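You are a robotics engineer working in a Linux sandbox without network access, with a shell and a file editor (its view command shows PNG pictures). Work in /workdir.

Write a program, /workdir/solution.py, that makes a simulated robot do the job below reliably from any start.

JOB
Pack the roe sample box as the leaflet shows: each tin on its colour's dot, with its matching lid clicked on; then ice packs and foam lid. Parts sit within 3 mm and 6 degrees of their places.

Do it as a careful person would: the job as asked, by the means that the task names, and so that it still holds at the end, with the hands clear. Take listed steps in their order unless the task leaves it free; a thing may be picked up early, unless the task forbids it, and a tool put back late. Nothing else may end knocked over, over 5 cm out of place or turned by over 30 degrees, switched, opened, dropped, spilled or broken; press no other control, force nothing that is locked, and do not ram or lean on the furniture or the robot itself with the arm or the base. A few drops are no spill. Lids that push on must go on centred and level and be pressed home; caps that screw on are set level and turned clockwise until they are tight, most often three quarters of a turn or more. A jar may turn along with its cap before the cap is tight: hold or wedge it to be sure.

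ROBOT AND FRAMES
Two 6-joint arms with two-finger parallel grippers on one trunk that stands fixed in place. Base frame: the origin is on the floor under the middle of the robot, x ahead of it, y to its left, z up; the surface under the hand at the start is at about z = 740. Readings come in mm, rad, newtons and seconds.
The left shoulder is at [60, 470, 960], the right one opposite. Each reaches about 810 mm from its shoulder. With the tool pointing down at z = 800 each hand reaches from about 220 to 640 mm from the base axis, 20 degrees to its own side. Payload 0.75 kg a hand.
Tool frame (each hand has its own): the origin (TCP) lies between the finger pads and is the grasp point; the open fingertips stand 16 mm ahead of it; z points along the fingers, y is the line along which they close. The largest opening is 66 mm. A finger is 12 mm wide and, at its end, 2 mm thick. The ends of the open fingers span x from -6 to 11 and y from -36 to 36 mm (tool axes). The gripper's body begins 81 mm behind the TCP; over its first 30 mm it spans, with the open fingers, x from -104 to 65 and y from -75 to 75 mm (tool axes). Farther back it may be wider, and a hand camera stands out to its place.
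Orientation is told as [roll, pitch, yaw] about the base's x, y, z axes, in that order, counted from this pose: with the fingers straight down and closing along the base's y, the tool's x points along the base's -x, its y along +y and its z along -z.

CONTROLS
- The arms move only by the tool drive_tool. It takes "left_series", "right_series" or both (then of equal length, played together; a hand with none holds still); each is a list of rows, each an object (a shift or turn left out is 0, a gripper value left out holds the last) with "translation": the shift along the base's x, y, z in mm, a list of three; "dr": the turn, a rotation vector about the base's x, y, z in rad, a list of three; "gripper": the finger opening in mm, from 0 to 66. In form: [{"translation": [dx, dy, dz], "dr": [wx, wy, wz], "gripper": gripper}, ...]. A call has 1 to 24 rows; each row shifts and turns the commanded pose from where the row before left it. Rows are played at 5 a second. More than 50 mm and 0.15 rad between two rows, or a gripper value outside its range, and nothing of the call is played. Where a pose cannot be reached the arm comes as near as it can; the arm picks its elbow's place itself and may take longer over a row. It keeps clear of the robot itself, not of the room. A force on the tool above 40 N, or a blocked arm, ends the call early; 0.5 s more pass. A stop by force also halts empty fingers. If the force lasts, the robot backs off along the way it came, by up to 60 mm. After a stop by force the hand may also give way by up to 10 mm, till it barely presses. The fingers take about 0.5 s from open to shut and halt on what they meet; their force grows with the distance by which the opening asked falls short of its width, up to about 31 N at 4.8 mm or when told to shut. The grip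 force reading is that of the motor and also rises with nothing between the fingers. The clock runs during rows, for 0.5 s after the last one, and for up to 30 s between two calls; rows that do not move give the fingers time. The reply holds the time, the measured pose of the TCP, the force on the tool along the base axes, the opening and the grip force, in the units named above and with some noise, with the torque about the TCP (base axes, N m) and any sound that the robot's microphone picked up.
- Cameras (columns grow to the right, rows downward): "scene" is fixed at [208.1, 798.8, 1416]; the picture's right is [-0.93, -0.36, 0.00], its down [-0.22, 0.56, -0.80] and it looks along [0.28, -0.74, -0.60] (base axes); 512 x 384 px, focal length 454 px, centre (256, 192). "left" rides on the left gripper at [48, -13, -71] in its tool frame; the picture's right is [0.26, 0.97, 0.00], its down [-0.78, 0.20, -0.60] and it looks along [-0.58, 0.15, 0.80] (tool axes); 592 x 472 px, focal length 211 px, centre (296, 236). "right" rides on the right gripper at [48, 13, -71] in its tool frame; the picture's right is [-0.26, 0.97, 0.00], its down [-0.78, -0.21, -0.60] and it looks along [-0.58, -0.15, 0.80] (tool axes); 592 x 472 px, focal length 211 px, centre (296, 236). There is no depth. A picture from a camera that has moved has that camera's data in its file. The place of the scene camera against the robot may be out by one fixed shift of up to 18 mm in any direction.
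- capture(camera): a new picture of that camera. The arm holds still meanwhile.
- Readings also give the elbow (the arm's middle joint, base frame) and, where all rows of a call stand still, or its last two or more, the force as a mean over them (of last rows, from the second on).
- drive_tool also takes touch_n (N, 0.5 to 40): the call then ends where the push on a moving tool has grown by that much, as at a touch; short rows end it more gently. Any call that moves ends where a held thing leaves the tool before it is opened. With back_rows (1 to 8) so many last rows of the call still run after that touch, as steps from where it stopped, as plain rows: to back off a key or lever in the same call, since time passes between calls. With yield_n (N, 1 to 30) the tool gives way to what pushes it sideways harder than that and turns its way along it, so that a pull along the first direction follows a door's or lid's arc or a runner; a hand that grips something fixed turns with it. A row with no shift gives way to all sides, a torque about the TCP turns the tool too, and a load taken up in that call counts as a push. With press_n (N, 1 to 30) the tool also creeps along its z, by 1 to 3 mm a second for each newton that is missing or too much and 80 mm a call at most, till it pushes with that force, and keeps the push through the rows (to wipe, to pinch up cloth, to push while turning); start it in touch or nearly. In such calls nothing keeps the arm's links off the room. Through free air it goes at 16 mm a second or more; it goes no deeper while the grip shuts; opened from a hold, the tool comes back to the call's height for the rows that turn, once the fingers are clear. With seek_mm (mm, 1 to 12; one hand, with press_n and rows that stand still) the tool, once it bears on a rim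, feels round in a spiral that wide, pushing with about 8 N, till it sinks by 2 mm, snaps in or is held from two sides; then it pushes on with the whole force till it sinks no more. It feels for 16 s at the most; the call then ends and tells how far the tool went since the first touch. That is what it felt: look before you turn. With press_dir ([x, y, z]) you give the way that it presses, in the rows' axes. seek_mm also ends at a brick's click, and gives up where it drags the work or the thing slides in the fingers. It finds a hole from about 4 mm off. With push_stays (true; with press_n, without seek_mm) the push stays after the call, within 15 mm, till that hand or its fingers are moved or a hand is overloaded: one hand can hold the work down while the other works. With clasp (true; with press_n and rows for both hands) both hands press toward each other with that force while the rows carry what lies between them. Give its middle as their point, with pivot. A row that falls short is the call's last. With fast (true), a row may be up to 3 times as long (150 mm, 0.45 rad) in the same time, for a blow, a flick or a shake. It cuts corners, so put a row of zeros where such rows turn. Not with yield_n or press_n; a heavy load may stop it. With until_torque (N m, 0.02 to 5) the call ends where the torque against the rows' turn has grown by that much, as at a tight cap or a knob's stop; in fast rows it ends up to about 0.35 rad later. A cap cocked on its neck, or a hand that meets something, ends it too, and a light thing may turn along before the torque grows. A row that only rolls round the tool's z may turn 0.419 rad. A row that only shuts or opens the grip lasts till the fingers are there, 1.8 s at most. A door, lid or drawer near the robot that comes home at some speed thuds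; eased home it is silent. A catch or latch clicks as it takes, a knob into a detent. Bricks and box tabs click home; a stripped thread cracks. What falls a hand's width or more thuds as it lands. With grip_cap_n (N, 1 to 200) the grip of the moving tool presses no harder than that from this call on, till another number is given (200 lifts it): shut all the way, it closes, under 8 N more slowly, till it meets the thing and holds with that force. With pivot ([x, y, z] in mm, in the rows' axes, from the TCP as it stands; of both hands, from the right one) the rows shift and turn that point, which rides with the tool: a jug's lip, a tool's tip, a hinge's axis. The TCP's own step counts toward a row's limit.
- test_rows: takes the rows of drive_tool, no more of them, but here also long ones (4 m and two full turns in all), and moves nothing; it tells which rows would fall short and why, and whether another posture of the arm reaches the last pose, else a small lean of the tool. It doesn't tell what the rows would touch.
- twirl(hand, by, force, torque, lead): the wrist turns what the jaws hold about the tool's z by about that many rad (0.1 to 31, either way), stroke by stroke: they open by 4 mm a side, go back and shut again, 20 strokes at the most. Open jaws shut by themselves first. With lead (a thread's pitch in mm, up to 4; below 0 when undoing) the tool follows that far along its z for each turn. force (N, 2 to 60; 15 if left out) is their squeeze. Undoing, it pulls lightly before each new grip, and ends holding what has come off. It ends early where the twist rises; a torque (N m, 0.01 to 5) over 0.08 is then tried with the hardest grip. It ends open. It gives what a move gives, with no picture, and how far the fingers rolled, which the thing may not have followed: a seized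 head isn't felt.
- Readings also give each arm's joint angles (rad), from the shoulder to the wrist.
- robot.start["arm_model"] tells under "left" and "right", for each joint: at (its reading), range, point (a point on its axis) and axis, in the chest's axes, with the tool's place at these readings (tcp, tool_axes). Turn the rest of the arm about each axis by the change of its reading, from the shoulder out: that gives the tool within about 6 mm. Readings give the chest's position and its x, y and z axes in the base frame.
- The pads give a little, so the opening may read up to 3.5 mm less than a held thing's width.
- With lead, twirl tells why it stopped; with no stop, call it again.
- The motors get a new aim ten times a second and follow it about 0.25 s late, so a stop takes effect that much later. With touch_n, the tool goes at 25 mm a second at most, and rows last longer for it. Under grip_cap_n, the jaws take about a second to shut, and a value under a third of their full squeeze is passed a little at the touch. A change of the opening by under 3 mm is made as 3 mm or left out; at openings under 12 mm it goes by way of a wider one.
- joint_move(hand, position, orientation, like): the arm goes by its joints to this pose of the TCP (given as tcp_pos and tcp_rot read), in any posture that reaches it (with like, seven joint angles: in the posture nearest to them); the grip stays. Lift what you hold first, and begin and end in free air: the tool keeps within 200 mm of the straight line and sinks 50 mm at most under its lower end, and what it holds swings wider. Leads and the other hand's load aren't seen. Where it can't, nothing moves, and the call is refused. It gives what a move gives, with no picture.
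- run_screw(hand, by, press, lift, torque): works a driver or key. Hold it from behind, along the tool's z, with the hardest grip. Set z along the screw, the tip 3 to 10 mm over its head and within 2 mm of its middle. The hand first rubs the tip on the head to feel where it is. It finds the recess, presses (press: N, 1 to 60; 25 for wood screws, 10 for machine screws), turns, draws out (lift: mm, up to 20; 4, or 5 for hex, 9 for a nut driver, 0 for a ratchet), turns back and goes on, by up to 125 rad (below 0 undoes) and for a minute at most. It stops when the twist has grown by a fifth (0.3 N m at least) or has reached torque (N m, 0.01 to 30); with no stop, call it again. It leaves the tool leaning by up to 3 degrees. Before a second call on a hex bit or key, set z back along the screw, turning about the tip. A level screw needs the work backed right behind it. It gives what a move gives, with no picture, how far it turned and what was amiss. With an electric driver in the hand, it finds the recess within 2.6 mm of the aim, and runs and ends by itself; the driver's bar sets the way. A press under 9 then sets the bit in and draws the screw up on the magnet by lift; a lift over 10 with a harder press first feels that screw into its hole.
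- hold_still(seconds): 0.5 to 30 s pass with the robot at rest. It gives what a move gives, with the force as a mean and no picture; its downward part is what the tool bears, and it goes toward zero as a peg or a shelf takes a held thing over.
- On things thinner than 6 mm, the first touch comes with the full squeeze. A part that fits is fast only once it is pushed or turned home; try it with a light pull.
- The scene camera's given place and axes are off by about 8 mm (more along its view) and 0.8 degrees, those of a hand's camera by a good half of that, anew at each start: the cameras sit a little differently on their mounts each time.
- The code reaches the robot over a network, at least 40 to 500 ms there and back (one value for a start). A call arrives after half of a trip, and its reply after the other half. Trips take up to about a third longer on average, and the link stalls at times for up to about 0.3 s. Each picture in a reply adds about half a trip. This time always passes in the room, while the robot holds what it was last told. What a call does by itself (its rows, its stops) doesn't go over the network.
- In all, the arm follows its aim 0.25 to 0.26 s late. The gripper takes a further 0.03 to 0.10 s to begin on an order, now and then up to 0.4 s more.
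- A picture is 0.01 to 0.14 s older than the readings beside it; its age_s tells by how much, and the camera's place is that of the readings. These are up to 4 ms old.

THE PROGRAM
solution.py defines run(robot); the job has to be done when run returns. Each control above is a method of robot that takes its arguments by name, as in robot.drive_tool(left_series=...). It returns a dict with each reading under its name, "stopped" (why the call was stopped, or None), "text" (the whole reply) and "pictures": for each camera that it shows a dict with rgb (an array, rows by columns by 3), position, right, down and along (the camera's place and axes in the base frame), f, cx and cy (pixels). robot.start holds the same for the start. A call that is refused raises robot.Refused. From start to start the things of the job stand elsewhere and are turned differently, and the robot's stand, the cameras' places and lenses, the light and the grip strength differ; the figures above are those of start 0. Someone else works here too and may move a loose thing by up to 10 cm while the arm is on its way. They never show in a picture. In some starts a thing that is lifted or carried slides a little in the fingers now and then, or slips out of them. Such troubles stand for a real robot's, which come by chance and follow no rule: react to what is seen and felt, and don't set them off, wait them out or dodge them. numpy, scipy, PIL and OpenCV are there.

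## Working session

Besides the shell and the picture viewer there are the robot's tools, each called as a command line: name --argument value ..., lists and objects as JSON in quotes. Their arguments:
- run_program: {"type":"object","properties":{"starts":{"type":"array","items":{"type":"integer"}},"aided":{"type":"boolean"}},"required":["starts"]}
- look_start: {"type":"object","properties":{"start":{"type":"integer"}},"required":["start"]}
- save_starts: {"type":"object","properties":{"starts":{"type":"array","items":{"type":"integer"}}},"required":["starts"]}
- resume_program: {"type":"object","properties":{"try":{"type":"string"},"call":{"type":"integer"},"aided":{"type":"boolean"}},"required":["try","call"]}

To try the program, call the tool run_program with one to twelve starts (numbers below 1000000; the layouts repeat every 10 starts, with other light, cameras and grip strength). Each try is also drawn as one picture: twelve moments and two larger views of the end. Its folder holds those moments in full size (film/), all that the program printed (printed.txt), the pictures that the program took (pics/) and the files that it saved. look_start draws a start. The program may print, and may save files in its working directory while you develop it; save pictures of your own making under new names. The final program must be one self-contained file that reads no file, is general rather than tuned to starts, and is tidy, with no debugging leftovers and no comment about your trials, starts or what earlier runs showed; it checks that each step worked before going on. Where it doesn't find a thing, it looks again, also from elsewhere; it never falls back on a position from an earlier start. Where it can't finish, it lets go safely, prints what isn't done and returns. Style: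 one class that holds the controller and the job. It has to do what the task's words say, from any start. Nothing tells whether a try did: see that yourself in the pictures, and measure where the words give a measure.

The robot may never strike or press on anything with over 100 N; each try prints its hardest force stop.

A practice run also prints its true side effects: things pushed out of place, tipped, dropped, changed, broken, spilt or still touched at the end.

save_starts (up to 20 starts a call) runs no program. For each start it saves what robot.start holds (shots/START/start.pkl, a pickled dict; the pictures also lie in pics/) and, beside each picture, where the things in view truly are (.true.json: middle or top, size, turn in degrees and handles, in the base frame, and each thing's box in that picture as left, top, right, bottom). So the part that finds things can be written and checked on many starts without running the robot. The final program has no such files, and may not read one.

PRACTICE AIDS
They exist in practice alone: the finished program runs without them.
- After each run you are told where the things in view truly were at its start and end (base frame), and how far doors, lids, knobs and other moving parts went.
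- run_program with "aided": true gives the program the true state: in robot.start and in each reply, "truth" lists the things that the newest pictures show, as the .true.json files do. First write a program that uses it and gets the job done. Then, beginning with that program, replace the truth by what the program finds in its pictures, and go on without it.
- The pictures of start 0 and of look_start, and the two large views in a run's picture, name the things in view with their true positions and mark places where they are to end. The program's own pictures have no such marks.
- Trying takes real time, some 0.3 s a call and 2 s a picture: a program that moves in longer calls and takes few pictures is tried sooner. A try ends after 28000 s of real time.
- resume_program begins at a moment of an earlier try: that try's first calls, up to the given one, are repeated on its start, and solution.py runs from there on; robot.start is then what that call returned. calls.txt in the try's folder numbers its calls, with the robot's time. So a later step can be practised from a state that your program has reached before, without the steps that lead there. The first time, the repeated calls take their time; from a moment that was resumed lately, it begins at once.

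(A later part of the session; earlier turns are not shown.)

```bash
cd /workdir && cat src/a_head.py src/a_init.py src/c_move.py
```

```text
"""Pack the roe sample box: tins, their lids, the ice packs, the foam lid.

Lengths are in mm, angles in rad. A pose is a 4 x 4 matrix. A thing's own frame
stands in the middle of its underside, with x along its length.
"""
from collections import Counter
from contextlib import suppress
from itertools import product
from types import SimpleNamespace as Record

import cv2
import numpy as np
from scipy.spatial.transform import Rotation

HANDS = ("left", "right")
UPPER_ARM, FOREARM, HAND_LENGTH = np.array([60.0, 0.0, 300.0]), 300.0, 199.7
TOOL_DOWN = np.diag([-1.0, 1.0, -1.0, 1.0])
FLANGE = np.array([[0.0, 0.0, 1.0], [0.0, 1.0, 0.0], [-1.0, 0.0, 0.0]])
TIP = 16.0                      # the fingertips stand this far ahead of the TCP
WIDE = 66.0                     # largest opening
SLACK = np.array([2.0, 11.0, 6.5, 1.5, 3.0, 2.0]) * 1e-3    # by which friction keeps each joint behind its aim
STIFFNESS = np.array([43.0, 265.0, 227.0, 11.0, 37.0, 10.0])  # of the joints, N m per rad
JOINT_LOW, JOINT_HIGH = np.array([[-2.0, -1.0, 0.5, -1.9, 0.22, -2.7], [2.0, 1.18, 2.85, 1.9, 2.05, 2.7]])

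# The table's level defines the height in the world frame; the arms are calibrated to it.
TABLE = 740.0
FLAT = "pack lying flat"        # a fallen ice pack is sought and taken as a kind of its own
# Half length, half width and height.
SIZE = {"tin": (23.0, 23.0, 34.0), "lid": (26.5, 26.5, 12.0), "pack": (60.0, 10.0, 40.0), FLAT: (60.0, 20.0, 20.0),
        "cover": (163.0, 93.0, 22.0), "box": (163.0, 93.0, 62.0)}
ROUND, PACKS, COLOURS = ("tin", "lid"), ("pack", FLAT), ("orange", "black", "yellow")
NAMES = {"tin": "tin", "lid": "tin lid", "pack": "ice pack", "cover": "foam lid"}
MARK = {"tin": 21.5, "lid": 21.15}  # radius of the sharpest ring on top: a tin's mouth, a lid's print
UNDERSIDE = {"tin": 21.5, "lid": 23.3}  # the same below: a tin's base, a lid's mouth
LABEL = (3.0, 21.8)             # heights of the edges of a tin's label
BOX_WALL, BOX_FLOOR, BOX_DECK, BOX_ROUNDING = 16.0, 14.0, 26.0, 6.0
BLOCK_ROUNDING = 1.1            # of the edges of ice packs and foam lid
POCKETS = [(x, y) for x in (-70.0, 0.0, 70.0) for y in (-35.0, 35.0)]
POCKET_RADIUS, DOT_RADIUS = 23.7, 15.7
SLOTS, SLOT_SIZE = (-122.0, 122.0), (10.8, 60.8)
HANDLE = (50.0, 13.0, 44.0)     # of the foam lid ("cover")
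PLUG = 7.0                      # of the foam lid, below its plate
# Height of the fingertips on a thing, its width there, and the opening to take it with.
GRASP = {"tin": (22.0, 46.0, WIDE), "lid": (5.0, 53.0, WIDE), "pack": (31.0, 20.0, 44.0), FLAT: (7.0, 40.0, 62.0),
         "cover": (30.0, 25.0, 56.0)}
FULL_GRIP, FOAM_GRIP = 200, 9   # limits of the grip in N
# Where a fingertip bears on a thing to draw it toward its -x, so that it neither swerves nor tips.
DRAW = {"tin": (20.0, 0.0, 34.0), "lid": (0.0, 0.0, 12.0), "pack": (-38.0, 0.0, 40.0), FLAT: (-38.0, 0.0, 20.0),
        "cover": (-120.0, 0.0, 22.0)}
# Height of a thing's seat in the box, how deep it sinks into it, and by how much the fingers open there.
SEAT = {"tin": (14.0, 12.0, 10.0), "lid": (38.0, 10.7, 7.0), "pack": (14.0, 12.0, 5.0), "cover": (62.0 - PLUG, PLUG, 30.0)}
# How far a dropped thing tends to stray and to spin, and how much it may lean.
STRAY = {"tin": (120, 0, np.pi), "lid": (120, 0, np.pi), "pack": (90, 0.6, 1.0), FLAT: (90, 0.8, 1.0), "cover": (70, 0.25, 0.45)}
# Searches for a dropped thing: the camera's height, the least merit of a find, and whether the whole table is scoured first.
SEARCHES = ((260, 150, False), (330, 90, False), (260, 90, True), (210, 60, False))
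OVERTURNED = ((90, 5), (110, 5), (135, 0), (160, 0), (180, 0))  # holds on a fallen tin or lid: lean in degrees, slide
RETRY_SHIFTS = [(0, 0), (-1.5, 0), (1.5, 0)]   # of the aim at a seat; along the camera's view, where sight is least sure
CLEAR = TABLE + 92.0            # what is moved about stays above this level
RELAY_COST = 12.0               # of setting a thing down for a new grip, against the costs of poses
PATIENCE = 24                   # goes at taking, placing or checking, for one step
LEAFLET_SLOPE, LEAFLET_HEIGHT = 2.5, 260.0

# Grid of the views from above.
CELL, GRID_X, GRID_Y = 2.5, (170.0, 900.0), (-900.0, 700.0)


def turn(axis, angle):
    return Rotation.from_rotvec(np.eye(3)["xyz".index(axis)] * angle).as_matrix()


def pose(position=(0, 0, 0), rotation=np.eye(3)):
    matrix = np.eye(4)
    matrix[:3, :3], matrix[:3, 3] = rotation, position
    return matrix


def inverse(matrix):
    return pose(-matrix[:3, :3].T @ matrix[:3, 3], matrix[:3, :3].T)


def carry(matrix, points):
    return np.asarray(points, float) @ matrix[:3, :3].T + matrix[:3, 3]


def nudge(matrix, step):
    """The pose shifted by step[:3] and turned about its own origin by step[3:] (world axes)."""
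    return pose(matrix[:3, 3] + step[:3], Rotation.from_rotvec(step[3:]).as_matrix() @ matrix[:3, :3])


def between(start, end):
    """The step that nudges start to end."""
    return np.r_[end[:3, 3] - start[:3, 3], Rotation.from_matrix(end[:3, :3] @ start[:3, :3].T).as_rotvec()]


def play_about(place, pivot, sizes):
    """The covariance of a nudge to a pose that may shift along its own axes, and turn about them at a pivot."""
    effect = np.kron(np.eye(2), place[:3, :3])
    effect[:3, 3:] = np.cross(place[:3, :3].T, place[:3, 3] - pivot).T
    return effect * np.square(sizes) @ effect.T


def heading(matrix):
    return np.arctan2(matrix[1, 0], matrix[0, 0])


def lean(matrix):
    return np.arccos(np.clip(matrix[2, 2], -1, 1))


def distance(one, other):
    return np.linalg.norm(one[:2, 3] - other[:2, 3])


def upright(matrix, height):
    return pose([*matrix[:2, 3], height], turn("z", heading(matrix)))


def raised(matrix, height):
    return pose([0, 0, height]) @ matrix


def pointing(tip, bearing, tilt, side=0.0):
    """The tool with its fingertips at a point, leaning from straight down toward a bearing."""
    axes = turn("z", bearing) @ turn("x", side) @ turn("y", -tilt) @ TOOL_DOWN[:3, :3]
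    return pose(np.asarray(tip, float) - TIP * axes[:, 2], axes)


def wrap(angle, period=2 * np.pi):
    return (angle + period / 2) % period - period / 2


def ring(x, y, z, radius, count=48, thin=False):
    """Points on a level circle, each with its tangent and whether it is a thin line or an edge (seven columns)."""
    a = np.arange(count) * 2 * np.pi / count
    return np.c_[x + radius * np.cos(a), y + radius * np.sin(a), z + 0 * a, -np.sin(a), np.cos(a), 0 * a, thin + 0 * a]


def line(start, end, count, inset=0.0, way=1):
    """Points on a straight edge, in the same form."""
    start, end = np.array(start, float), np.array(end, float)
    length = np.linalg.norm(end - start)
    along = np.linspace(inset, length - inset, count)[:, None] / length
    return np.c_[start + along * (end - start), np.tile([*(way * (end - start) / length), 0], (count, 1))]


def corners(a, b, z):
    return np.array([[a, b, z], [-a, b, z], [-a, -b, z], [a, -b, z]], float)



FLIP = pose([0, 0, SIZE["tin"][2]], turn("x", np.pi))   # turns a tin over where it is
PLINTH = (pose([-20, 0, TABLE]), 200, 700, 145, 0)      # the robot's own platform, as an obstacle

class Packer:
    """The controller and the job."""

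    def __init__(self, robot):
        self.robot, start = robot, robot.start
        self.shoulder = {hand: np.add(start["chest position"], start["arm_model"][hand]["point"][1]) for hand in HANDS}
        self.read, self.opening, self.snaps = {}, {}, 0
        self.keep_readings(start)
        self.given_mount = {hand: inverse(self.read[hand]) @ self.camera_pose(start["pictures"][hand]) for hand in HANDS}
        self.mount = dict(self.given_mount)
        self.balance = {hand: np.ones(3, np.float32) for hand in HANDS}
        self.slack = {hand: np.zeros(6) for hand in HANDS}
        x, y = np.meshgrid(np.arange(*GRID_X, CELL), np.arange(*GRID_Y, CELL), indexing="ij")
        self.grid = np.dstack([x, y, 0 * x])
        self.bare, self.pale, self.leaflet = np.zeros(x.shape, bool), np.zeros(x.shape, bool), 0 * x
        self.things, self.steps, self.held, self.lost = [], [], None, None
        self.parked = set()
        self.start_calibration()


    # ------------------------------------------------------------------ moving

    def keep_readings(self, reply):
        self.reply = reply
        self.snaps += "snap" in reply["text"]
        for hand in HANDS:
            turned = Rotation.from_euler("xyz", reply[hand + "_tcp_rot"]).as_matrix()
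            self.read[hand] = pose(reply[hand + "_tcp_pos"], turned) @ TOOL_DOWN
            self.opening[hand] = reply[hand + "_opening"]

    def play(self, hand, rows, **options):
        """Play rows, in as many calls as they need. Gives the reason for a stop, or None."""
        for first in range(0, len(rows), 24):
            self.keep_readings(self.robot.drive_tool(**{hand + "_series": rows[first:first + 24]}, **options))
            if self.reply["stopped"]:
                self.slack[hand] = np.zeros(6)
                break
        if self.slipped():
            raise RuntimeError("it slipped out of the fingers")
        return self.reply["stopped"]

    def slipped(self):
        return self.held is not None and self.opening[self.held.hand] < GRASP[self.held.kind][1] - 6

    def follow(self, hand, path, rest=0, **options):
        """Lead the tool through true poses, taking up the slack of each joint that turns back."""
        before, taken = self.read[hand], self.slack[hand]
        joints, rows = self.joints_for(hand, before), []
        for goal in path:
            ahead = self.joints_for(hand, self.read_pose(hand, goal))
            self.slack[hand] = np.clip(self.slack[hand] + 3 * (ahead - joints), -SLACK, SLACK)
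            aim = self.forward(hand, ahead + self.slack[hand] - taken)
            step = between(before, aim)
            count = int(max(np.linalg.norm(step[:3]) / 45, np.linalg.norm(step[3:]) / 0.14)) + 1
            rows += [{"translation": (step[:3] / count).tolist(), "dr": (step[3:] / count).tolist()}] * count
            joints, before = ahead, aim
        return self.play(hand, rows + [{}] * rest, **options)

    def straight(self, start, end, stride):
        step = between(start, end)
        count = int(max(np.linalg.norm(step[:3]), 300 * np.linalg.norm(step[3:])) / stride) + 1
        return [nudge(start, step * k / count) for k in range(1, count + 1)]

    def swing(self, hand, start, end, stride=35):
        """A path round the shoulder's axis, on which the wrist doesn't wind up."""
        def polar(tool):
            x, y, _ = tool[:3, 3] - self.shoulder[hand]
            bearing = np.arctan2(y, x)
            twist = wrap(np.arctan2(-tool[0, 1], tool[1, 1]) - bearing)
            rest = Rotation.from_matrix(turn("z", -bearing - twist) @ tool[:3, :3] @ TOOL_DOWN[:3, :3]).as_rotvec()
            return np.r_[np.hypot(x, y), tool[2, 3], bearing, twist, rest]

        first, last = polar(start), polar(end)
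        scale = np.r_[1, 1, max(first[0], last[0]), [280] * 4]
        path = []
        for radius, z, bearing, twist, *rest in np.linspace(first, last, int(np.linalg.norm((last - first) * scale) / stride) + 2)[1:]:
            x, y, _ = self.shoulder[hand] + radius * turn("z", bearing)[:, 0]
            path.append(pose([x, y, z], turn("z", bearing + twist) @ Rotation.from_rotvec(rest).as_matrix()) @ TOOL_DOWN)
        return path

    def detour(self, hand, path):
        """The path, bent up and toward the robot if it comes near the leaflet."""
        points, solids = self.gripper_points(self.opening[hand]), [PLINTH]
        if self.held and self.held.hand == hand:
            points = np.vstack([points, carry(self.held.pose, self.rim(self.held.kind))])
        bulge = abs(np.sin(np.linspace(0, np.pi, len(path) + 1)))[1:] ** 0.7
        paths = [np.array([pose([-back * b, 0, back * b / 2]) @ tool for b, tool in zip(bulge, path)]) for back in (0, 40, 80)]

        def risk(tools):
            gaps = self.clearance(np.vstack([carry(tool, points) for tool in tools]), solids).reshape(len(tools), -1).min(1)
            return (np.maximum(20 - gaps, 0) ** 2).sum() + 400 * np.isinf(self.strain(hand, tools)).sum()

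        return list(min(paths, key=risk))

    def glide(self, hand, goal, stride=12, **options):
        return self.follow(hand, self.straight(self.tool(hand), goal, stride), **options)

    def lower(self, hand, goal):
        """Bring the fingers over a pose and then down to it, by the readings. Gives whether they got there."""
        for _ in range(12):
            miss = between(self.tool(hand), goal)[:3]
            aside = np.hypot(*miss[:2])
            if aside < 2.8 and miss[2] > -1.5:
                return True
            down = 0 if aside > 4 else np.clip(miss[2], -10, 0)
            if self.push(hand) > 16 or self.creep(hand, [*miss[:2], down]):
                break
        return False

    def push(self, hand):
        """How hard the tool bears down, the joints' friction included."""
        return self.reply[hand + "_wrist_force"][2]

    def grip(self, hand, opening, **options):
        self.play(hand, [{"gripper": float(opening)}, {}], **options)

    def capture(self, hand):
        return self.make_view(hand, self.robot.capture(camera=hand)["pictures"][hand])

    def look(self, hand):
        view = self.capture(hand)
        self.aim_view(view)
        return view

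    def creep(self, hand, shift, **options):
        """A short straight step. It has no turn in it, for the wrist follows small turns badly."""
        read = self.read[hand]
        change = self.joints_for(hand, pose(shift) @ read) - self.joints_for(hand, read)
        self.slack[hand] = np.clip(self.slack[hand] + change, -SLACK, SLACK)
        count = int(np.linalg.norm(shift) / 6) + 1
        return self.play(hand, [{"translation": (np.array(shift) / count).tolist()}] * count, **options)

    def bearing(self, hand, point):
        return np.arctan2(*(point[:2] - self.shoulder[hand][:2])[::-1])

    @staticmethod
    def fingertip(tool):
        """The point with which the closed fingertips bear on something level."""
        return carry(tool, [0 if abs(tool[2, 0]) < 0.1 else -np.copysign(4.8, tool[2, 0]), 0, TIP])

    def lowest(self, tool):
        """Height of the lowest point of the fingers and of what they hold."""
        points = np.array([[0.0, 0.0, TIP]])
        if self.held:
            a, b, height = SIZE[self.held.kind]
            points = np.vstack([points] + [carry(self.held.pose, corners(a, b, z)) for z in (0, height)])
        return carry(tool, points)[:, 2].min()

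    def travel(self, hand, goal):
        """Go up, across and down to a pose, with the other arm out of the way."""
        for other in set(HANDS) - {hand} - self.parked:
            self.park(other)
        self.parked.discard(hand)
        self.cross(hand, goal)

    def cross(self, hand, goal):
        start = self.tool(hand)
        level = CLEAR + (SIZE["cover"][2] if any(kind == "cover" for kind, _ in self.packed()) else 0)
        first, last = (raised(tool, max(level - self.lowest(tool), 0)) for tool in (start, goal))
        if np.linalg.norm(between(start, goal) * [1, 1, 0, 100, 100, 100]) < 15:
            first = last = start if start[2, 3] > goal[2, 3] else goal
        rise = self.straight(start, first, 20)
        stop = self.follow(hand, rise + rise[-1:] + self.detour(hand, self.swing(hand, first, last)), rest=1)
        self.check_wrist(hand)
        if not stop and last[2, 3] > goal[2, 3] + 1:
            stop = self.glide(hand, goal, rest=1)
        if stop:
            raise RuntimeError(f"the {hand} arm was stopped: {stop}")

    def check_wrist(self, hand):
        """The calibration doesn't hold for a wrist that has flipped over on its way: lift it and turn it back."""
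        *arm, roll, pitch, spin = self.reply[hand + "_joint angles"]
        if pitch < 0:
            self.glide(hand, raised(self.tool(hand), 60), rest=1)
            with suppress(self.robot.Refused):
                self.keep_readings(self.robot.joint_move(
                    hand=hand, position=self.reply[hand + "_tcp_pos"], orientation=self.reply[hand + "_tcp_rot"],
                    like=[*arm, wrap(roll + np.pi), -pitch, wrap(spin + np.pi)]))
            raise RuntimeError("the wrist flipped over")

    def park(self, hand):
        self.cross(hand, pointing([*(self.shoulder[hand][:2] + [290, 0]), TABLE + 240], 0, 0))
        self.parked.add(hand)

    def push_direction(self, hand):
        """The way to shift the aim so that the soft arm pushes straight down, in mm for each newton."""
        tip = carry(self.read[hand], [0, 0, TIP])
        frames = self.links(hand, self.joints_for(hand, self.read[hand]))[1:]
        levers = np.array([np.cross(axes[:, k], tip - origin) for (origin, axes), k in zip(frames, (2, 1, 1, 0, 1, 0))])
        return -levers.T @ (levers[:, 2] / STIFFNESS) / 1000
```

```bash
cd /workdir && cat src/f_job.py src/h_work.py
```

```text
    # ------------------------------------------------------------------ taking and placing

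    def look_round(self, point, height=250):
        """Pictures of what is round a point, from four sides."""
        hand = min(HANDS, key=lambda one: abs(np.linalg.norm(point[:2] - self.shoulder[one][:2]) - 450))
        axes, views = turn("z", self.bearing(hand, point)), []
        for out, aside, twist in ((0, -60, -1.1), (-70, 0, 0), (50, 0, 0), (0, 60, 1.1)):
            tool = self.viewpoint(hand, np.r_[point[:2], TABLE] + axes @ [out, aside, 0], height, twist)
            if tool is not None:
                self.travel(hand, tool)
                if self.opening[hand] < WIDE - 1:
                    self.grip(hand, WIDE)
                views.append(self.look(hand))
                self.prepare(views[-1])
        return views

    def choose_thing(self):
        """Of the things that are due, the one that is easiest to pack, and how to take it. While there is none, look again."""
        due = self.due()
        for shift in (None, 1.0, -1.0):
            if shift:
                self.survey(shift)
            seating = {colour: self.seating(colour) for colour in {step.colour for step in due}}
            for choose in (self.choose_grasp, self.choose_draw):
                ways = [(choose(thing.kind, thing.pose, self.obstacles(thing), seating[thing.colour]), thing)
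                        for thing in self.things if thing.kind == due[0].kind and thing.colour in seating]
                if any(grasp.cost < np.inf for grasp, _ in ways):
                    return min(ways, key=lambda way: way[0].cost)
        raise LookupError("none was found within reach")

    def approach(self, grasp, thing, sight):
        """Bring the open fingers down to just above a thing, sighting it again on the way."""
        hand, thing.pose = grasp.hand, grasp.place
        self.travel(hand, raised(thing.pose @ grasp.hold, 75))
        self.grip(hand, WIDE)
        for search, height in ((12, 45), (5, 22), (4, None)):
            thing.pose = sight(self.look(hand), thing, search)
            if np.isinf(self.rate(hand, thing.pose[None], grasp.hold[None], grasp.opening, self.obstacles(thing))):
                raise RuntimeError("something is in the way")
            if height == 22 and grasp.opening < WIDE:
                self.grip(hand, grasp.opening)
            if height and self.glide(hand, raised(thing.pose @ grasp.hold, height), stride=8, rest=1):
                raise RuntimeError("the fingers met something")

    def sight_again(self, view, thing, search):
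        """See a thing on the table again. If it has been moved, bring the list up to date."""
        place, kind, colour = thing.pose, thing.kind, thing.colour
        self.take_stock(view)
        fit = self.sight_thing(view, kind, place, search)
        if fit.sound and fit.kind == kind and fit.colour in (colour, None):
            return upright(self.learn(view, fit), TABLE)
        self.forget(thing)
        if fit.sound:
            self.enter(view, fit)
        else:
            for other in self.look_round(place[:3, 3]):
                self.take_stock(other)
        raise RuntimeError("it was not where it had been seen")

    def pick(self):
        """Take the next thing from the table, or draw it to where it can be taken."""
        grasp, thing = self.choose_thing()
        if thing.kind == "cover":
            self.inspect(grasp.hand, grasp.hold)
        self.approach(grasp, thing, self.sight_again)
        if grasp.draw is not None:
            self.draw(grasp.hand, thing, grasp.hold, grasp.draw)
            for view in self.look_round(thing.pose[:3, 3]):
                self.take_stock(view)
        else:
            thing.origin, thing.tries = thing.pose, 0
            self.take(grasp.hand, thing, grasp.hold, grasp.opening)
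            self.forget(thing)
            self.bare |= self.footprint(thing.kind, thing.pose, 4)

    def draw(self, hand, thing, hold, shift):
        """Bear on a thing with the closed fingertips from just above it, and draw it along the table."""
        tool = thing.pose @ hold
        if not self.lower(hand, raised(pose(carry(thing.pose, DRAW[thing.kind]) - self.fingertip(tool)) @ tool, 2)):
            raise RuntimeError("the fingers did not get onto it")
        bear = {"press_n": 4, "press_dir": [0, 0, -1]}
        self.play(hand, [{}] * 6, **bear)
        self.glide(hand, pose(shift) @ self.tool(hand), stride=8, rest=1, **bear)
        self.glide(hand, raised(self.tool(hand), 60), stride=8, rest=1)
        thing.pose, thing.weight = pose(shift) @ thing.pose, 0.01

    def take(self, hand, thing, hold, opening):
        """Go down round a thing from just above it, and shut the fingers on it."""
        if not self.lower(hand, thing.pose @ hold):
            raise RuntimeError("the fingers did not get round it")
        self.grip(hand, 0, grip_cap_n=FOAM_GRIP if thing.kind == "cover" else FULL_GRIP)
        if not -4 < self.opening[hand] - GRASP[thing.kind][1] < 1:
            self.grip(hand, opening)
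            raise RuntimeError("the grip missed")
        sits = inverse(self.tool(hand)) @ thing.pose
        pitch = np.arctan2(sits[0, 2], -sits[2, 2])
        self.held = Record(hand=hand, kind=thing.kind, colour=thing.colour, origin=thing.origin, tries=thing.tries,
                           pose=pose(sits[:3, 3] * [1, 0, 1], turn("y", -pitch) @ TOOL_DOWN[:3, :3]))

    def carrying(self):
        """The true pose of the held thing."""
        return self.tool(self.held.hand) @ self.held.pose

    def sink(self, goal):
        """Lower the held thing to a pose; gives how far above it something stopped it."""
        self.creep(self.held.hand, between(self.carrying(), goal)[:3])
        return self.carrying()[2, 3] - goal[2, 3]

    def let_go(self, opening):
        """Open the fingers and draw them off upward. Gives the pose in which the thing was left."""
        hand, place = self.held.hand, self.carrying()
        self.grip(hand, opening)
        self.held = None
        self.glide(hand, raised(self.tool(hand), 45), stride=8, rest=1)
        return place

    def set_down(self):
        """Stand the held thing on the table, where it can be taken in a better way. The hand eases off before it opens."""
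        if self.held.kind in ROUND and self.held.pose[2, 2] > -0.3:
            return self.turn_over()
        held, place = self.held, self.choose_spot()
        self.travel(held.hand, raised(place @ inverse(held.pose), 70))
        view = self.look(held.hand)
        self.sight_held(view)
        self.take_stock(view)
        if self.clearance(carry(place, self.rim(held.kind)), self.obstacles()).min() < 5:
            raise RuntimeError("something is in the way")
        self.glide(held.hand, raised(place @ inverse(held.pose), 12), stride=8, rest=1)
        self.sink(raised(place, 4))
        if not any(self.sink(raised(place, height)) > 3 for height in (-1, -5, -9, -13)):
            self.bare &= ~self.footprint(held.kind, place, 40)
            raise RuntimeError("the table was not felt")
        self.creep(held.hand, [0, 0, 4])
        if lean(place) > 1:
            self.lose(held, self.let_go(WIDE))
        else:
            self.stand(held, self.let_go(GRASP[held.kind][2]))

    def align(self):
        """Measure the held thing against the box, in one picture."""
        view = self.look(self.held.hand)
        if not self.sight_held(view):
            raise RuntimeError("it does not show in the fingers")
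        return self.sight_box(view)

    def insert(self, step, seat):
        """Lower the held thing into its seat, given in the box's frame. Gives whether it went in.

        The way down is a slope on which no joint turns back, so that friction doesn't spoil the last small steps.
        """
        hand, place = self.held.hand, self.box_pose() @ seat
        axes = turn("z", self.bearing(hand, place[:3, 3]))
        wrist, forearm = self.links(hand, self.joints_for(hand, place @ inverse(self.held.pose)))[4]
        by_shoulder, by_elbow = (-arm[2] / np.hypot(*arm[:2]) for arm in (wrist - self.shoulder[hand], forearm[:, 0]))
        side = np.copysign(0.3, axes[:, 1] @ (self.box_pose() - place)[:3, 3])
        slope = axes @ [min(0.7 * by_shoulder + 0.3 * by_elbow, 0.3), side, 0]

        def level(height):
            return pose(slope * max(height - 1, 0) + [0, 0, step.gate + height]) @ self.box_pose() @ seat

        self.travel(hand, level(48) @ inverse(self.held.pose))
        self.align()
        self.glide(hand, level(29) @ inverse(self.held.pose), stride=6, rest=1)
        self.align()
        for _ in range(3):
            askew = between(self.carrying(), level(0))[3:]
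            if np.hypot(*askew[:2]) < 0.025 and (step.kind in ROUND or abs(askew[2]) < 0.005):
                break
            self.glide(hand, level(29) @ inverse(self.held.pose), stride=6, rest=1)
            self.align()
        seen = step.kind == "cover"
        for heights in ((22, 16, 11), (7, 4, 1)):
            for height in heights:
                self.sink(level(height))
            seen |= self.align()
        if not seen or step.kind in ROUND and lean(self.carrying()) > 0.065:
            return False
        self.loosen_box()
        return self.enter_seat(step, level(-7)) and (step.kind in ROUND or self.jiggle(step, seat))

    def enter_seat(self, step, inside):
        """Go on to a pose 7 mm inside a seat, and then down to its floor. Gives whether the held thing got there.

        A lid that has caught on its tin's rim is not pushed on, for it would wedge.
        """
        if not any(self.sink(inside) < 3.5 for _ in range(2)) and step.kind != "lid":
            self.play(self.held.hand, [{}] * 3, press_n=6, seek_mm=4, press_dir=[0, 0, -1])
        if self.carrying()[2, 3] > inside[2, 3] + 3.5:
            return False
        if step.kind == "lid" and self.sight_held(self.look(self.held.hand)) and lean(self.carrying()) > 0.1:
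            return False
        down = any(self.sink(upright(self.carrying(), inside[2, 3] + 6.5 - step.gate)) < 3.5 for _ in range(3))
        return down or step.kind not in ROUND

    def jiggle(self, step, seat):
        """A long thing that catches on one side tilts in the fingers. Lead it round its seat, bearing down, till it drops in."""
        hand = self.held.hand
        for radius in (3.5, 5.5, None):
            self.align()
            if self.sits_well(step, inverse(self.box_pose()) @ self.carrying()):
                return True
            if radius:
                tool, middle = self.tool(hand), between(self.carrying(), self.box_pose() @ seat)[:3] * [1, 1, 0]
                circle = [middle + radius * turn("z", angle)[:, 0] for angle in np.arange(9) * np.pi / 4]
                self.follow(hand, [pose(shift) @ tool for shift in circle + [middle]], rest=2, press_n=3, press_dir=[0, 0, -1])
                self.loosen_box()
        return False

    def sits_well(self, step, place):
        """Whether a pose, given in the box's frame, is in a step's seat all round."""
        proud = carry(place, self.rim(step.kind))[:, 2].max() - step.seat[2, 3]
        return distance(place, step.seat) < 4.5 and proud < step.gate / 2

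    def press(self, hand, step):
        """Press a lid home with the closed fingertips, straight down on its middle; gently if it has clicked already."""
        self.grip(hand, 0)
        tool, top = self.tool(hand), carry(self.box_pose() @ step.seat, [0, 0, SIZE["lid"][2] + 1])
        goal = pose(top - self.fingertip(tool)) @ tool
        self.glide(hand, raised(goal, 12), stride=8, rest=1)
        self.glide(hand, raised(goal, -2), stride=5, rest=1)
        way, pushed, snaps = self.push_direction(hand), 0.0, self.snaps
        for force in (12, 18, 23) if snaps > step.snaps else (12, 18, 23, 27, 30, 33, 36):
            more = np.clip(min(force - self.push(hand), 37 - np.linalg.norm(self.reply[hand + "_wrist_force"])), 0, 8)
            stop = self.creep(hand, way * more)
            pushed = 0.0 if stop else pushed + more
            if stop or self.snaps > snaps:
                break
        self.creep(hand, -way * pushed)
        self.loosen_box()
        self.glide(hand, raised(goal, 35), stride=8, rest=1)
        step.presses += 1

    def check_seat(self, hand, step):
        """See how a thing that was let go has come to rest in the box. Gives whether it sits well."""
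        seen = False
        for rise in (45, 70, 95):
            if np.linalg.norm(between(self.tool(hand), raised(step.release, rise))[:3]) > 15:
                self.glide(hand, raised(step.release, rise), rest=1)
            view = self.look(hand)
            self.sight_box(view)
            found = self.sight_seated(view, step)
            if found is not None:
                step.found, seen = found, True
                if self.sits_well(step, found):
                    return True
        if not seen:
            step.found = None
            self.lose(step.thing, self.box_pose() @ step.seat)
            raise RuntimeError("it does not show in its seat")
        return False

    def put_in(self):
        """Seat the held thing and let go of it, or set it down for a new grip."""
        held, ways = self.held, []
        for step in self.due():
            if step.colour == held.colour:
                places, costs = self.rate_seat(held.hand, step, inverse(held.pose)[None])
                ways.append((costs.min(), step, places[costs.argmin()]))
        cost, step, place = min(ways, key=lambda way: way[0])
        if cost > RELAY_COST + 3 or held.tries == len(RETRY_SHIFTS):
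            return self.set_down()
        seat, step.snaps = inverse(self.box_pose()) @ place @ pose([*RETRY_SHIFTS[held.tries], 0]), self.snaps
        held.tries += 1
        if not self.insert(step, seat):
            raise RuntimeError("it did not go in")
        step.thing, step.release, step.found = held, self.tool(held.hand), step.seat
        self.let_go(step.opening)

    def secure(self, step):
        """Check a thing that was let go in the box and press a lid home. What doesn't sit well is taken again.

        A lid is home when it has clicked, or when it has borne the full force many times and sits well.
        """
        thing = step.thing
        if self.check_seat(thing.hand, step):
            if step.kind == "lid":
                self.press(thing.hand, step)
            if step.kind != "lid" or self.snaps > step.snaps or step.presses > 4:
                step.found, step.done = step.seat, True
                return
            if step.presses != 3:
                raise RuntimeError("it did not click")
        self.take_back(step)
        raise RuntimeError("it did not sit well")

    def take_back(self, step):
        """Take a thing out of its seat again, by the hold that it was let go from."""
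        thing, hold = step.thing, inverse(step.thing.pose)
        hold = raised(hold, GRASP[step.kind][0] - carry(hold, [0, 0, TIP])[2])
        ways = self.alike(step.kind, self.box_pose() @ step.found)
        place = min(ways, key=lambda way: np.linalg.norm(between(way @ hold, step.release)[3:]))
        self.grip(thing.hand, step.opening)
        self.glide(thing.hand, raised(place @ hold, 22), stride=8, rest=1)
        self.take(thing.hand, Record(**{**vars(thing), "pose": place}), hold, step.opening)
        step.found = None

    def inspect(self, hand, hold):
        """A last look into the box, from where the hand will bring the foam lid, which hides the box from it."""
        places, costs = self.rate_seat(hand, self.steps[-1], hold[None])
        if np.isfinite(costs.min()):
            for height in (70, 30):
                self.travel(hand, raised(places[costs.argmin()] @ hold, height))
                self.sight_box(self.look(hand))

    # ------------------------------------------------------------------ the job

    def go_on(self, go):
        """Do what comes next. A RuntimeError tells of a mishap after which it is worth going on."""
        if not self.steps:
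            self.survey((0.0, 1.0, -1.0)[go % 3])
        elif self.slipped():
            self.lose(self.held, self.carrying())
        elif self.lost:
            self.retrieve()
        elif self.held:
            self.put_in()
        elif unchecked := [step for step in self.due() if step.found is not None]:
            self.secure(unchecked[0])
        else:
            self.pick()

    def pack(self):
        """Go through the steps, past mishaps and fits that come to nothing. A LookupError tells that the job can't be finished."""
        goes, mishap = Counter(), "no way to its seat was found"
        while not self.steps or self.due():
            stage = sum(not step.done for step in self.steps)
            if goes[stage] >= (PATIENCE if self.steps else 3):
                raise LookupError(mishap)
            try:
                self.go_on(goes[stage])
            except (RuntimeError, ValueError) as trouble:
                mishap = trouble
            goes[stage] += 1

    def wind_up(self):
        """Set down whatever is still held, and take the hands clear."""
        for _ in range(4):
            with suppress(RuntimeError, ValueError, LookupError, self.robot.Refused):
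                if self.slipped():
                    self.held = None
                if self.held:
                    self.set_down()
                for hand in sorted(set(HANDS) - self.parked):
                    self.park(hand)

    def work(self):
        """The whole job; where it can't be finished, leave things safe and tell what is left."""
        try:
            self.pack()
        except (LookupError, self.robot.Refused) as trouble:
            left = [f"{step.colour or ''} {NAMES[step.kind]}".strip() for step in self.steps if not step.done]
            print(f"Not packed: {', '.join(left) or 'everything'} ({trouble})")
        self.wind_up()


def run(robot):
    Packer(robot).work()
```

```bash
cd /workdir && cat src/b_see.py
```

```text
    # ------------------------------------------------------------------ the arms' geometry

    def links(self, hand, joints):
        """Origin and axes of each link, from the trunk to the tool."""
        point, axes = self.shoulder[hand], np.eye(3)
        frames = [(point, axes)]
        for k, (axis, angle) in enumerate(zip("zyyxyx", joints - np.array([0, 0, np.pi / 2, 0, 0, 0]))):
            if k == 2:
                point = point + axes @ UPPER_ARM
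            elif k == 3:
                point = point + FOREARM * axes[:, 0]
            axes = axes @ turn(axis, angle)
            frames.append((point, axes))
        return frames

    def forward(self, hand, joints):
        point, axes = self.links(hand, joints)[-1]
        return pose(point + HAND_LENGTH * axes[:, 0], axes @ FLANGE)

    def joints_for(self, hand, tool):
        """Joint angles, elbow up, for one tool pose or a stack of them."""
        wrist = tool[..., :3, 3] - HAND_LENGTH * tool[..., :3, 2] - self.shoulder[hand]
        upper, kink = np.linalg.norm(UPPER_ARM), np.arctan2(UPPER_ARM[0], UPPER_ARM[2])
        waist = np.arctan2(wrist[..., 1], wrist[..., 0])
        bend = np.arccos(np.clip(((wrist ** 2).sum(-1) - upper ** 2 - FOREARM ** 2) / (2 * upper * FOREARM), -1, 1))
        lift = (np.arctan2(np.hypot(wrist[..., 0], wrist[..., 1]), wrist[..., 2])
                - np.arctan2(FOREARM * np.sin(bend), upper + FOREARM * np.cos(bend)))
        forearm = Rotation.from_euler("ZY", np.stack([waist, lift + bend - np.pi / 2], -1)).as_matrix()
        m = np.swapaxes(forearm, -1, -2) @ tool[..., :3, :3] @ FLANGE.T
        return np.stack([waist, lift - kink, bend + kink, np.arctan2(m[..., 1, 0], -m[..., 2, 0]),
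                         np.arccos(np.clip(m[..., 0, 0], -1, 1)), np.arctan2(m[..., 0, 1], m[..., 0, 2])], -1)

    # ------------------------------------------------------------------ calibration
    # One Kalman filter holds, for each arm, small errors of its links and joints and a local
    # remainder, and also a shift of the box. They explain how the truth differs from the readings.

    def start_calibration(self):
        links = np.tile([3.0, 3.0, 3.0, 0.008, 0.008, 0.008], 7)
        joints = np.outer([0.02, 0.02, 0.025, 0.04, 0.04, 0.04], [1.0, 0.15, 0.15]).ravel()
        self.remainder = np.array([0.7, 0.7, 0.7, 0.002, 0.002, 0.002])
        arm = np.r_[links, joints, self.remainder]
        self.part = {hand: slice(k * len(arm), (k + 1) * len(arm)) for k, hand in enumerate(HANDS)}
        self.spread = np.diag(np.r_[arm, arm, 40.0, 40.0, 0.2] ** 2)
        self.errors = np.zeros(len(self.spread))
        self.last_sight = {}

    def sensitivity(self, hand, read, point):
        """How each error of the arm shifts and turns what rides on the tool, at a point."""
        joints = self.joints_for(hand, read)
        frames = self.links(hand, joints)

        def free(origin, axes):
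            return np.block([[axes, np.cross(axes.T, point - origin).T], [np.zeros((3, 3)), axes]])

        columns = [free(*frame) for frame in frames]
        for frame, axis, angle in zip(frames[1:], (5, 4, 4, 3, 4, 3), joints):
            columns.append(np.outer(free(*frame)[:, axis], [1, np.sin(angle), np.cos(angle)]))
        return np.hstack(columns + [free(read[:3, 3], np.eye(3))])

    def true_pose(self, hand, read):
        return nudge(read, self.sensitivity(hand, read, read[:3, 3]) @ self.errors[self.part[hand]])

    def read_pose(self, hand, true):
        read = true
        for _ in range(4):
            read = nudge(read, between(self.true_pose(hand, read), true))
        return read

    def tool(self, hand):
        return self.true_pose(hand, self.read[hand])

    def box_pose(self):
        return nudge(self.box_found, np.r_[self.errors[-3:-1], 0, 0, 0, self.errors[-1]])

    def aim_view(self, view):
        """Give a picture its camera's true pose. The local remainder fades as the hand moves on."""
        if view.hand in self.last_sight:
            step = between(self.last_sight[view.hand], view.read)
            keep = np.exp(-(np.linalg.norm(step[:3]) + 200 * np.linalg.norm(step[3:])) / 150)
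            local = np.arange(self.part[view.hand].stop - 6, self.part[view.hand].stop)
            self.errors[local] *= keep
            self.spread[local] *= keep
            self.spread[:, local] *= keep
            self.spread[local, local] += (1 - keep ** 2) * self.remainder ** 2
        self.last_sight[view.hand] = view.read
        view.camera = self.true_pose(view.hand, view.read) @ self.mount[view.hand]

    def sight(self, view, kind, guess, reaches, start=None, hidden=None):
        """Fit the box, or a thing that stands level, allowing for the doubt about the camera's pose."""
        effect = np.zeros((6, len(self.errors)))
        effect[:, self.part[view.hand]] = -self.sensitivity(view.hand, view.read, guess[:3, 3])
        if kind in ("box", "contents"):
            effect[[0, 1, 5], [-3, -2, -1]] = 1
            own = np.array([0.1, 0.1, 0.1, 0.0007, 0.0007, 0.0007]) * (1 if kind == "box" else 7)
        else:
            own = np.array([30, 30, 1.5 if kind == "tin" else 0.6, 0.006, 0.006, 0.3])
        prior = effect @ self.spread @ effect.T + np.diag(own ** 2)
        fit = self.fit(view, kind, guess, prior, reaches, start, hidden)
        fit.effect = effect
        return fit

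    def learn(self, view, fit):
        """Take a good fit into the calibration; gives the thing's pose under the new one."""
        seen = inverse(view.camera) @ fit.pose
        gain = self.spread @ fit.effect.T @ np.linalg.inv(fit.prior)
        self.errors += gain @ fit.step
        self.spread -= gain @ (fit.prior - fit.spread) @ gain.T
        view.camera = self.true_pose(view.hand, view.read) @ self.mount[view.hand]
        return view.camera @ seen

    # ------------------------------------------------------------------ pictures

    def make_view(self, hand, picture):
        given = self.camera_pose(picture)
        self.read[hand] = given @ inverse(self.given_mount[hand])
        return Record(hand=hand, rgb=picture["rgb"].astype(np.float32) * self.balance[hand], read=self.read[hand],
                      opening=self.opening[hand], f=picture["f"], camera=given, backdrop=None,
                      centre=np.array([picture["cx"], picture["cy"]]) - 0.5)

    @staticmethod
    def camera_pose(picture):
        axes = np.array([picture["right"], picture["down"], picture["along"]]).T
        return pose(picture["position"], Rotation.from_matrix(axes).as_matrix())

    @staticmethod
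    def project(view, points):
        seen = carry(inverse(view.camera), points)
        return seen[..., :2] / np.maximum(seen[..., 2:], 1.0) * view.f + view.centre

    @staticmethod
    def sample(image, pixels, outside=0):
        pixels = np.clip(pixels, -9, 9999).astype(np.float32).reshape(len(pixels), -1, 2)
        return cv2.remap(image, pixels, None, cv2.INTER_LINEAR, borderMode=cv2.BORDER_CONSTANT, borderValue=outside)

    def from_above(self, view, mask, height, outside=0):
        """A mask of the picture, laid on the grid at a height."""
        return self.sample(mask.astype(np.float32), self.project(view, self.grid + [0, 0, height]), outside)

    @staticmethod
    def colours(view):
        """Masks of the table, of blue plastic and of white foam."""
        red, green, blue = cv2.split(cv2.GaussianBlur(view.rgb, (0, 0), 0.7) + 4)
        blues = (blue > 1.27 * green) & (blue > 1.5 * red)
        table = (red < 0.8 * green) & (blue > 0.82 * green) & ~blues
        level = (cv2.blur(green * table, (121, 121)) + 1) / (cv2.blur(table.astype(np.float32), (121, 121)) + 0.011)
        pale = (np.minimum(red, blue) > 0.82 * green) & (green > 0.82 * red) & (green > 1.1 * level)
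        return table & (green > 0.42 * level), blues, pale

    @staticmethod
    def soften(mask):
        return cv2.GaussianBlur(255 * mask.astype(np.float32), (0, 0), 0.8)

    def colour_of(self, view, kind, place, hidden):
        """The colour of a tin's roe, of a lid or of a dot; None if it is hidden or glares. Orange turns yellow where red is clipped."""
        height, radius = (0, 10) if kind == "dot" else (SIZE[kind][2], 16)
        points = np.vstack([ring(0, 0, height, share * radius, 24)[:, :3] for share in (0.3, 0.6, 0.8, 1.0)])
        pixels = self.project(view, carry(place, points))
        shown = self.sample(hidden, pixels, 1)[:, 0] == 0
        if shown.sum() < 20:
            return None
        red, green, blue = np.percentile(self.sample(view.rgb, pixels[shown])[:, 0], 30, axis=0) + 4
        if red - blue < 0.29 * red:
            return "black" if red < 130 else None
        limit = 0.42 if kind == "tin" else 0.76 if red > 249 * self.balance[view.hand][0] else 0.64
        return "orange" if green - blue < limit * (red - blue) else "yellow"

    def cover_up(self, view, solids=(), margin=3):
        """Mask of what the fingers and some solids, given as (kind, pose), hide in a picture."""
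        mask = np.zeros(view.rgb.shape[:2], np.uint8)
        tool = view.camera @ inverse(self.mount[view.hand])
        for side in (-1, 1):
            top, tip, end, inner = self.project(view, carry(tool, self.finger(side, view.opening)))
            far = [a + 2000 * (b - a) / np.linalg.norm(b - a) for a, b in ((end, inner), (tip, top))]
            cv2.fillPoly(mask, [np.array([tip, end] + far).round().astype(np.int32)], 1)
        for kind, place in solids:
            a, b, height = SIZE[kind]
            foot = ring(0, 0, 0, a, 24)[:, :3] if kind in ROUND else corners(a, b, 0)
            seen = carry(inverse(view.camera) @ place, np.vstack([foot, foot + [0, 0, height]]))
            front, behind = seen[seen[:, 2] >= 5], seen[seen[:, 2] < 5]
            if len(front):
                share = (front[:, None, 2:] - 5) / (front[:, None, 2:] - behind[None, :, 2:])
                cuts = (front[:, None] + share * (behind[None] - front[:, None])).reshape(-1, 3)
                seen = np.vstack([front, cuts])
                pixels = seen[:, :2] / seen[:, 2:] * view.f + view.centre
                cv2.fillConvexPoly(mask, cv2.convexHull(pixels.round().astype(np.int32)), 1)
        return cv2.dilate(mask, np.ones((2 * margin + 1,) * 2, np.uint8))

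    # ------------------------------------------------------------------ outlines and their fit

    @staticmethod
    def finger(side, opening):
        """Four points on a finger's outline: outer edge, both ends of the tip, inner edge."""
        points = np.array([[13.3, 18.6, -24.0], [4.8, 2.46, 16.0], [-4.8, 0.07, 15.75], [-22.5, 4.87, -34.0]])
        return (points + [0, opening / 2, 0]) * [1, side, 1]

    def outline(self, kind, eye, fine):
        """The edges of a thing that show from a point, in its own frame: its contour, or its sharpest ones."""
        if kind == "fingers":
            edges = []
            for side in (-1, 1):
                top, tip, end, inner = self.finger(side, WIDE)
                edges += [line(top, tip, 20, 3, way=side), line(tip - [0, 2.32 * side, 0], end, 8, 2, way=side),
                          line(end, inner, 20, 3, way=side)]
            return np.vstack(edges)
        if kind == "contents":
            tops = {tuple(step.seat[:2, 3]): step for step in self.steps if step.done and step.kind in ROUND}
            return np.vstack([ring(*carry(step.seat, [0, 0, SIZE[step.kind][2]]), MARK[step.kind], thin=step.kind == "lid")
                              for step in tops.values()])
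        if kind.endswith(" top"):
            edges = self.outline(kind[:-4], eye, fine)
            return edges[edges[:, 2] > SIZE[kind[:-4]][2] - 12.5]
        a, b, height = SIZE[kind]
        if kind in ROUND:
            return self.round_outline(kind, eye, fine)
        if kind in PACKS:
            return self.block_outline(a, b, 0, height, eye, 2, (30, 14, 12))
        if kind == "cover":
            return self.block_outline(a, b, 10, height, eye, 22, (60, 32))
        return self.box_outline(eye)

    @staticmethod
    def round_outline(kind, eye, fine):
        radius, _, height = SIZE[kind]
        top, foot = ring(0, 0, height, radius - 0.3, 72), ring(0, 0, 1.5 if kind == "tin" else 0.3, radius - 0.2, 72)
        facing = (top[:, :2] * (eye[:2] - top[:, :2])).sum(1) > 0
        above = eye[2] > height / 2
        near, far = (top, foot) if above else (foot, top)
        edges = [far[facing]]
        if 0 < eye[2] < height:
            edges.append(near[facing])
        else:
            if fine:
                edges.append(ring(0, 0, height * above, (MARK if above else UNDERSIDE)[kind], 72, kind == "lid" and above))
            if kind == "lid" or not fine:
                edges.append(near[~facing])
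        away = np.hypot(*eye[:2])
        if kind == "tin" and abs(eye[2] - height / 2) < 0.45 * away:
            edges += [ring(0, 0, level, radius, 72)[top[:, :2] @ eye[:2] > 0.4 * radius * away] for level in LABEL]
        for side in (-1, 1) if away > 1.3 * radius else ():
            x, y, _ = (radius - 0.2) * turn("z", np.arctan2(eye[1], eye[0]) + side * np.arccos(radius / away))[:, 0]
            edges.append(line((x, y, 0), (x, y, height), int(height / 4), 2, side))
        return np.vstack(edges)

    @staticmethod
    def block_outline(a, b, low, high, eye, inset, counts):
        """The contour of a block with rounded edges: that of a smaller block, moved outward as the eye sees it."""
        middle, half = np.array([0, 0, (high + low) / 2]), np.array([a, b, (high - low) / 2]) - BLOCK_ROUNDING
        edges = []
        for sides in product((-1, 0, 1), repeat=3):
            along = np.equal(sides, 0)
            if along.sum() == 1 and along.argmax() < len(counts) and (sides * (eye - middle) > half).sum() == 1:
                outward = np.cross(along * 1.0, eye - middle - sides * half)
                way = np.sign(outward @ (sides * half))
                point = middle + sides * half + BLOCK_ROUNDING * way * outward / np.linalg.norm(outward)
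                edges.append(line(point - along * half, point + along * half, counts[along.argmax()], inset, way))
        return np.vstack(edges or [np.zeros((0, 7))])

    def box_outline(self, eye):
        a, b, height = SIZE["box"]

        def through(edges, level):
            share = (level - edges[:, 2:3]) / (eye[2] - edges[:, 2:3])
            return edges[:, :2] + share * (eye[:2] - edges[:, :2])

        inside = []
        for x, y in POCKETS:
            dot = ring(x, y, BOX_FLOOR + 0.7, DOT_RADIUS, 36)
            inside.append(dot[np.hypot(*(through(dot, BOX_DECK) - [x, y]).T) < POCKET_RADIUS - 2])
            inside.append(ring(x, y, BOX_DECK, POCKET_RADIUS))
        for x in SLOTS:
            rim = corners(*SLOT_SIZE, BOX_DECK) + [x, 0, 0]
            inside += [line(rim[k - 1], rim[k], 6 if k % 2 else 24, 3) for k in range(4)]
        inside = np.vstack(inside)
        inside = inside[(abs(through(inside, height)) < [a - BOX_WALL - 2, b - BOX_WALL - 2]).all(1)]
        edges = [inside]
        for axes, half, other in [(turn("z", k * np.pi / 2), *((b, a) if k % 2 else (a, b))) for k in range(4)]:
            for outward, middle in ((1, half - BOX_ROUNDING), (-1, half - BOX_WALL + BOX_ROUNDING)):
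                across, above = outward * (eye @ axes[:, 0] - middle), eye[2] - height + BOX_ROUNDING
                if across < -5:
                    slant = BOX_ROUNDING / np.hypot(across, above)
                    x, z = middle + outward * above * slant, height - BOX_ROUNDING - across * slant
                    edges.append(line(axes @ (x, -other, z), axes @ (x, other, z), int(other / (3 if outward > 0 else 6)), 28))
        return np.vstack(edges)

    def find_edges(self, image, pixels, normals, thin, reach):
        """Offset and strength of the best edge across each point. In a mask, only edges that rise outward."""
        offsets = np.arange(-reach - 2, reach + 2.01, 0.5)
        profile = self.sample(image, pixels[:, None] + offsets[:, None] * normals[:, None])
        slope = profile[:, 4:-2] - profile[:, 2:-4]
        if slope.ndim == 3:
            grey = profile.sum(2) / 2
            sides = grey[:, 3:-3] - np.array([grey[:, :-6], grey[:, 6:]])
            stroke = np.sqrt(np.maximum(sides[0] * sides[1], 0))
            slope = np.where(thin[:, None], stroke, np.linalg.norm(slope, axis=2))
        offsets, inner = offsets[4:-4], slope[:, 1:-1]
        peaks = (inner >= slope[:, :-2]) & (inner > slope[:, 2:])
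        best = np.argmax(np.sqrt(np.maximum(inner, 0)) * peaks * np.exp(-0.5 * (offsets / reach) ** 2), 1)
        rows = np.arange(len(pixels))
        before, peak, after = (slope[rows, best + k] for k in range(3))
        shift = np.clip(0.5 * (before - after) / np.minimum(before - 2 * peak + after, -1e-6), -1, 1)
        return offsets[best] + 0.5 * shift, peak * peaks[rows, best]

    def fit(self, view, kind, guess, prior, reaches, start=None, hidden=None):
        """Fit a thing's outline to a picture's edges, from coarse to fine.

        The search begins at start, or at the guess; prior is the covariance of the step from the guess.
        Wide searches go by a mask that is low on the thing: by an ice pack's blue, or by view.backdrop if there is one.
        """
        hidden = self.cover_up(view) if hidden is None else hidden
        backdrop = self.soften(~self.colours(view)[1]) if kind.startswith("pack") else view.backdrop
        weight = np.linalg.inv(prior)
        step = between(guess, guess if start is None else start)
        result = Record(prior=prior, spread=prior, share=0.0, count=0, shown=0.0)
        for reach in reaches:
            place = nudge(guess, step)
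            coarse = backdrop is not None and reach > 2
            edges = self.outline(kind, carry(inverse(place), view.camera[:3, 3]), not coarse)
            points = carry(place, edges[:, :3])
            pixels = self.project(view, points)
            along = self.project(view, points + 0.1 * edges[:, 3:6] @ place[:3, :3].T) - pixels
            normals = np.c_[-along[:, 1], along[:, 0]] / (np.linalg.norm(along, axis=1, keepdims=True) + 1e-9)
            shown = ((pixels > reach + 2) & (pixels < np.array(hidden.shape[::-1]) - reach - 3)).all(1)
            shown &= (self.sample(hidden, pixels, 1)[:, 0] == 0) & (carry(inverse(view.camera), points)[:, 2] > 15)
            if shown.sum() < 12:
                result.share, result.count = 0.0, 0
                break
            points, pixels, normals = points[shown], pixels[shown], normals[shown]
            offsets, strength = self.find_edges(backdrop if coarse else view.rgb, pixels, normals, edges[shown, 6], reach)
            strong = strength > 8
            slopes = np.stack([((self.project(view, points + move) - pixels) * normals).sum(1) / size
                               for move, size in [(0.01 * e, 0.01) for e in np.eye(3)]
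                               + [(1e-4 * np.cross(e, points - place[:3, 3]), 1e-4) for e in np.eye(3)]], 1)
            change, noise = np.zeros(6), max(0.6, 0.35 * reach)
            for scale in (reach, reach / 2, reach / 4, reach / 4, reach / 6, reach / 6):
                trust = strong / (1 + ((offsets - slopes @ change) / max(scale, 0.4)) ** 2) ** 2 / noise ** 2
                spread = np.linalg.inv(slopes.T * trust @ slopes + weight)
                change = spread @ (slopes.T * trust @ offsets - weight @ step)
            step = step + change
            good = strong & (abs(offsets - slopes @ change) < 0.6)
            result.spread, result.share, result.count, result.shown = spread, good.mean(), good.sum(), shown.mean()
        result.step, result.pose, result.surprise = step, nudge(guess, step), np.sqrt(step @ weight @ step)
        return result

    # ------------------------------------------------------------------ finding things

    def calibrate_camera(self, hand, views):
        """White balance, by what is brightest and least green, and the camera's true place, by the open fingers' outline."""
        pixels = np.vstack([view.rgb[::4, ::4].reshape(-1, 3) for view in views])
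        pixels = pixels[pixels.max(1) < 250]
        whiteness = pixels.min(1) - 4 * abs(pixels @ [0.5, -1, 0.5])
        white = np.median(pixels[whiteness > np.percentile(whiteness, 97)], 0)
        gain = (white.mean() / white).astype(np.float32)
        self.balance[hand] = self.balance[hand] * gain
        for view in views:
            view.rgb = view.rgb * gain
        stack = np.stack([view.rgb for view in views])
        bright = np.sort(stack.max(3), 0)[-2]
        blend = Record(**{**vars(views[0]), "camera": self.given_mount[hand], "rgb": stack.mean(0),
                          "backdrop": cv2.GaussianBlur(4 * np.clip(bright, 60, 100), (0, 0), 1.0)})
        prior = play_about(np.eye(4), blend.camera[:3, 3], [8.0] * 3 + [0.006] * 3)
        fit = self.fit(blend, "fingers", np.eye(4), prior, (45, 30, 15, 8, 4, 2, 2), hidden=0 * bright.astype(np.uint8))
        self.mount[hand] = inverse(fit.pose) @ self.given_mount[hand]
        return fit.share > 0.6

    def disc(self, inner, outer):
        steps = np.arange(-int(outer / CELL) - 1, int(outer / CELL) + 2) * CELL
        radius = np.hypot(*np.meshgrid(steps, steps))
        kernel = ((radius >= inner) & (radius <= outer)).astype(np.float32)
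        return kernel / kernel.sum()

    def spot_box(self, view):
        """The box's rough pose by its six dots, and how clearly they show (0 to 6)."""
        high, low = view.rgb.max(2) + 4, view.rgb.min(2) + 4
        pale = (low > 0.72 * high) & (low > 0.4 * np.percentile(low, 98))
        shown = self.cover_up(view) == 0
        dotted = ~pale & shown & (view.rgb[..., 0] > 0.7 * view.rgb[..., 1])
        dots = (cv2.filter2D(self.from_above(view, dotted, TABLE + BOX_FLOOR), -1, self.disc(0, 13))
                * cv2.filter2D(self.from_above(view, pale, TABLE + BOX_FLOOR), -1, self.disc(21, 38)) ** 2)
        dots = cv2.GaussianBlur(dots, (0, 0), 1.0)
        best = (0.0, np.eye(4))
        for angle in np.radians(np.arange(-135, -44, 2)):
            shifts = (np.array(POCKETS) @ turn("z", angle)[:2, :2].T / CELL).round().astype(int)
            score = sum(np.roll(dots, tuple(-shift), (0, 1)) for shift in shifts)
            cell = np.unravel_index(score.argmax(), score.shape)
            if score[cell] > best[0]:
                best = (score[cell], pose(self.grid[cell] + [0, 0, TABLE], turn("z", angle)))
        return best

    def sight_box(self, view, start=None):
        """Calibrate the arm by the box and by the tins in it. Gives whether enough of them showed."""
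        hand = self.carried(view)
        marks, seen = [("box", hand + self.packed())], False
        if any(step.done and step.kind in ROUND for step in self.steps):
            marks.insert(0, ("contents", hand + [solid for solid in self.packed() if solid[0] not in ROUND]))
        for kind, solids in marks:
            hidden = self.cover_up(view, solids)
            fits = [self.sight(view, kind, self.box_pose(), reaches, start, hidden)
                    for reaches in ((10, 7, 4, 3, 2, 1.5), (4, 2, 1.5))]
            fit = max(fits, key=lambda one: one.count)
            if fit.count >= (20 if self.steps else 50) and fit.share > 0.5 and fit.surprise < 8:
                self.learn(view, fit)
                seen = True
        return seen

    def loosen_box(self):
        """The box has some play between its stops: a touch may have shifted it."""
        self.spread[-3:, -3:] += np.diag([2.0, 2.0, 0.012]) ** 2
```

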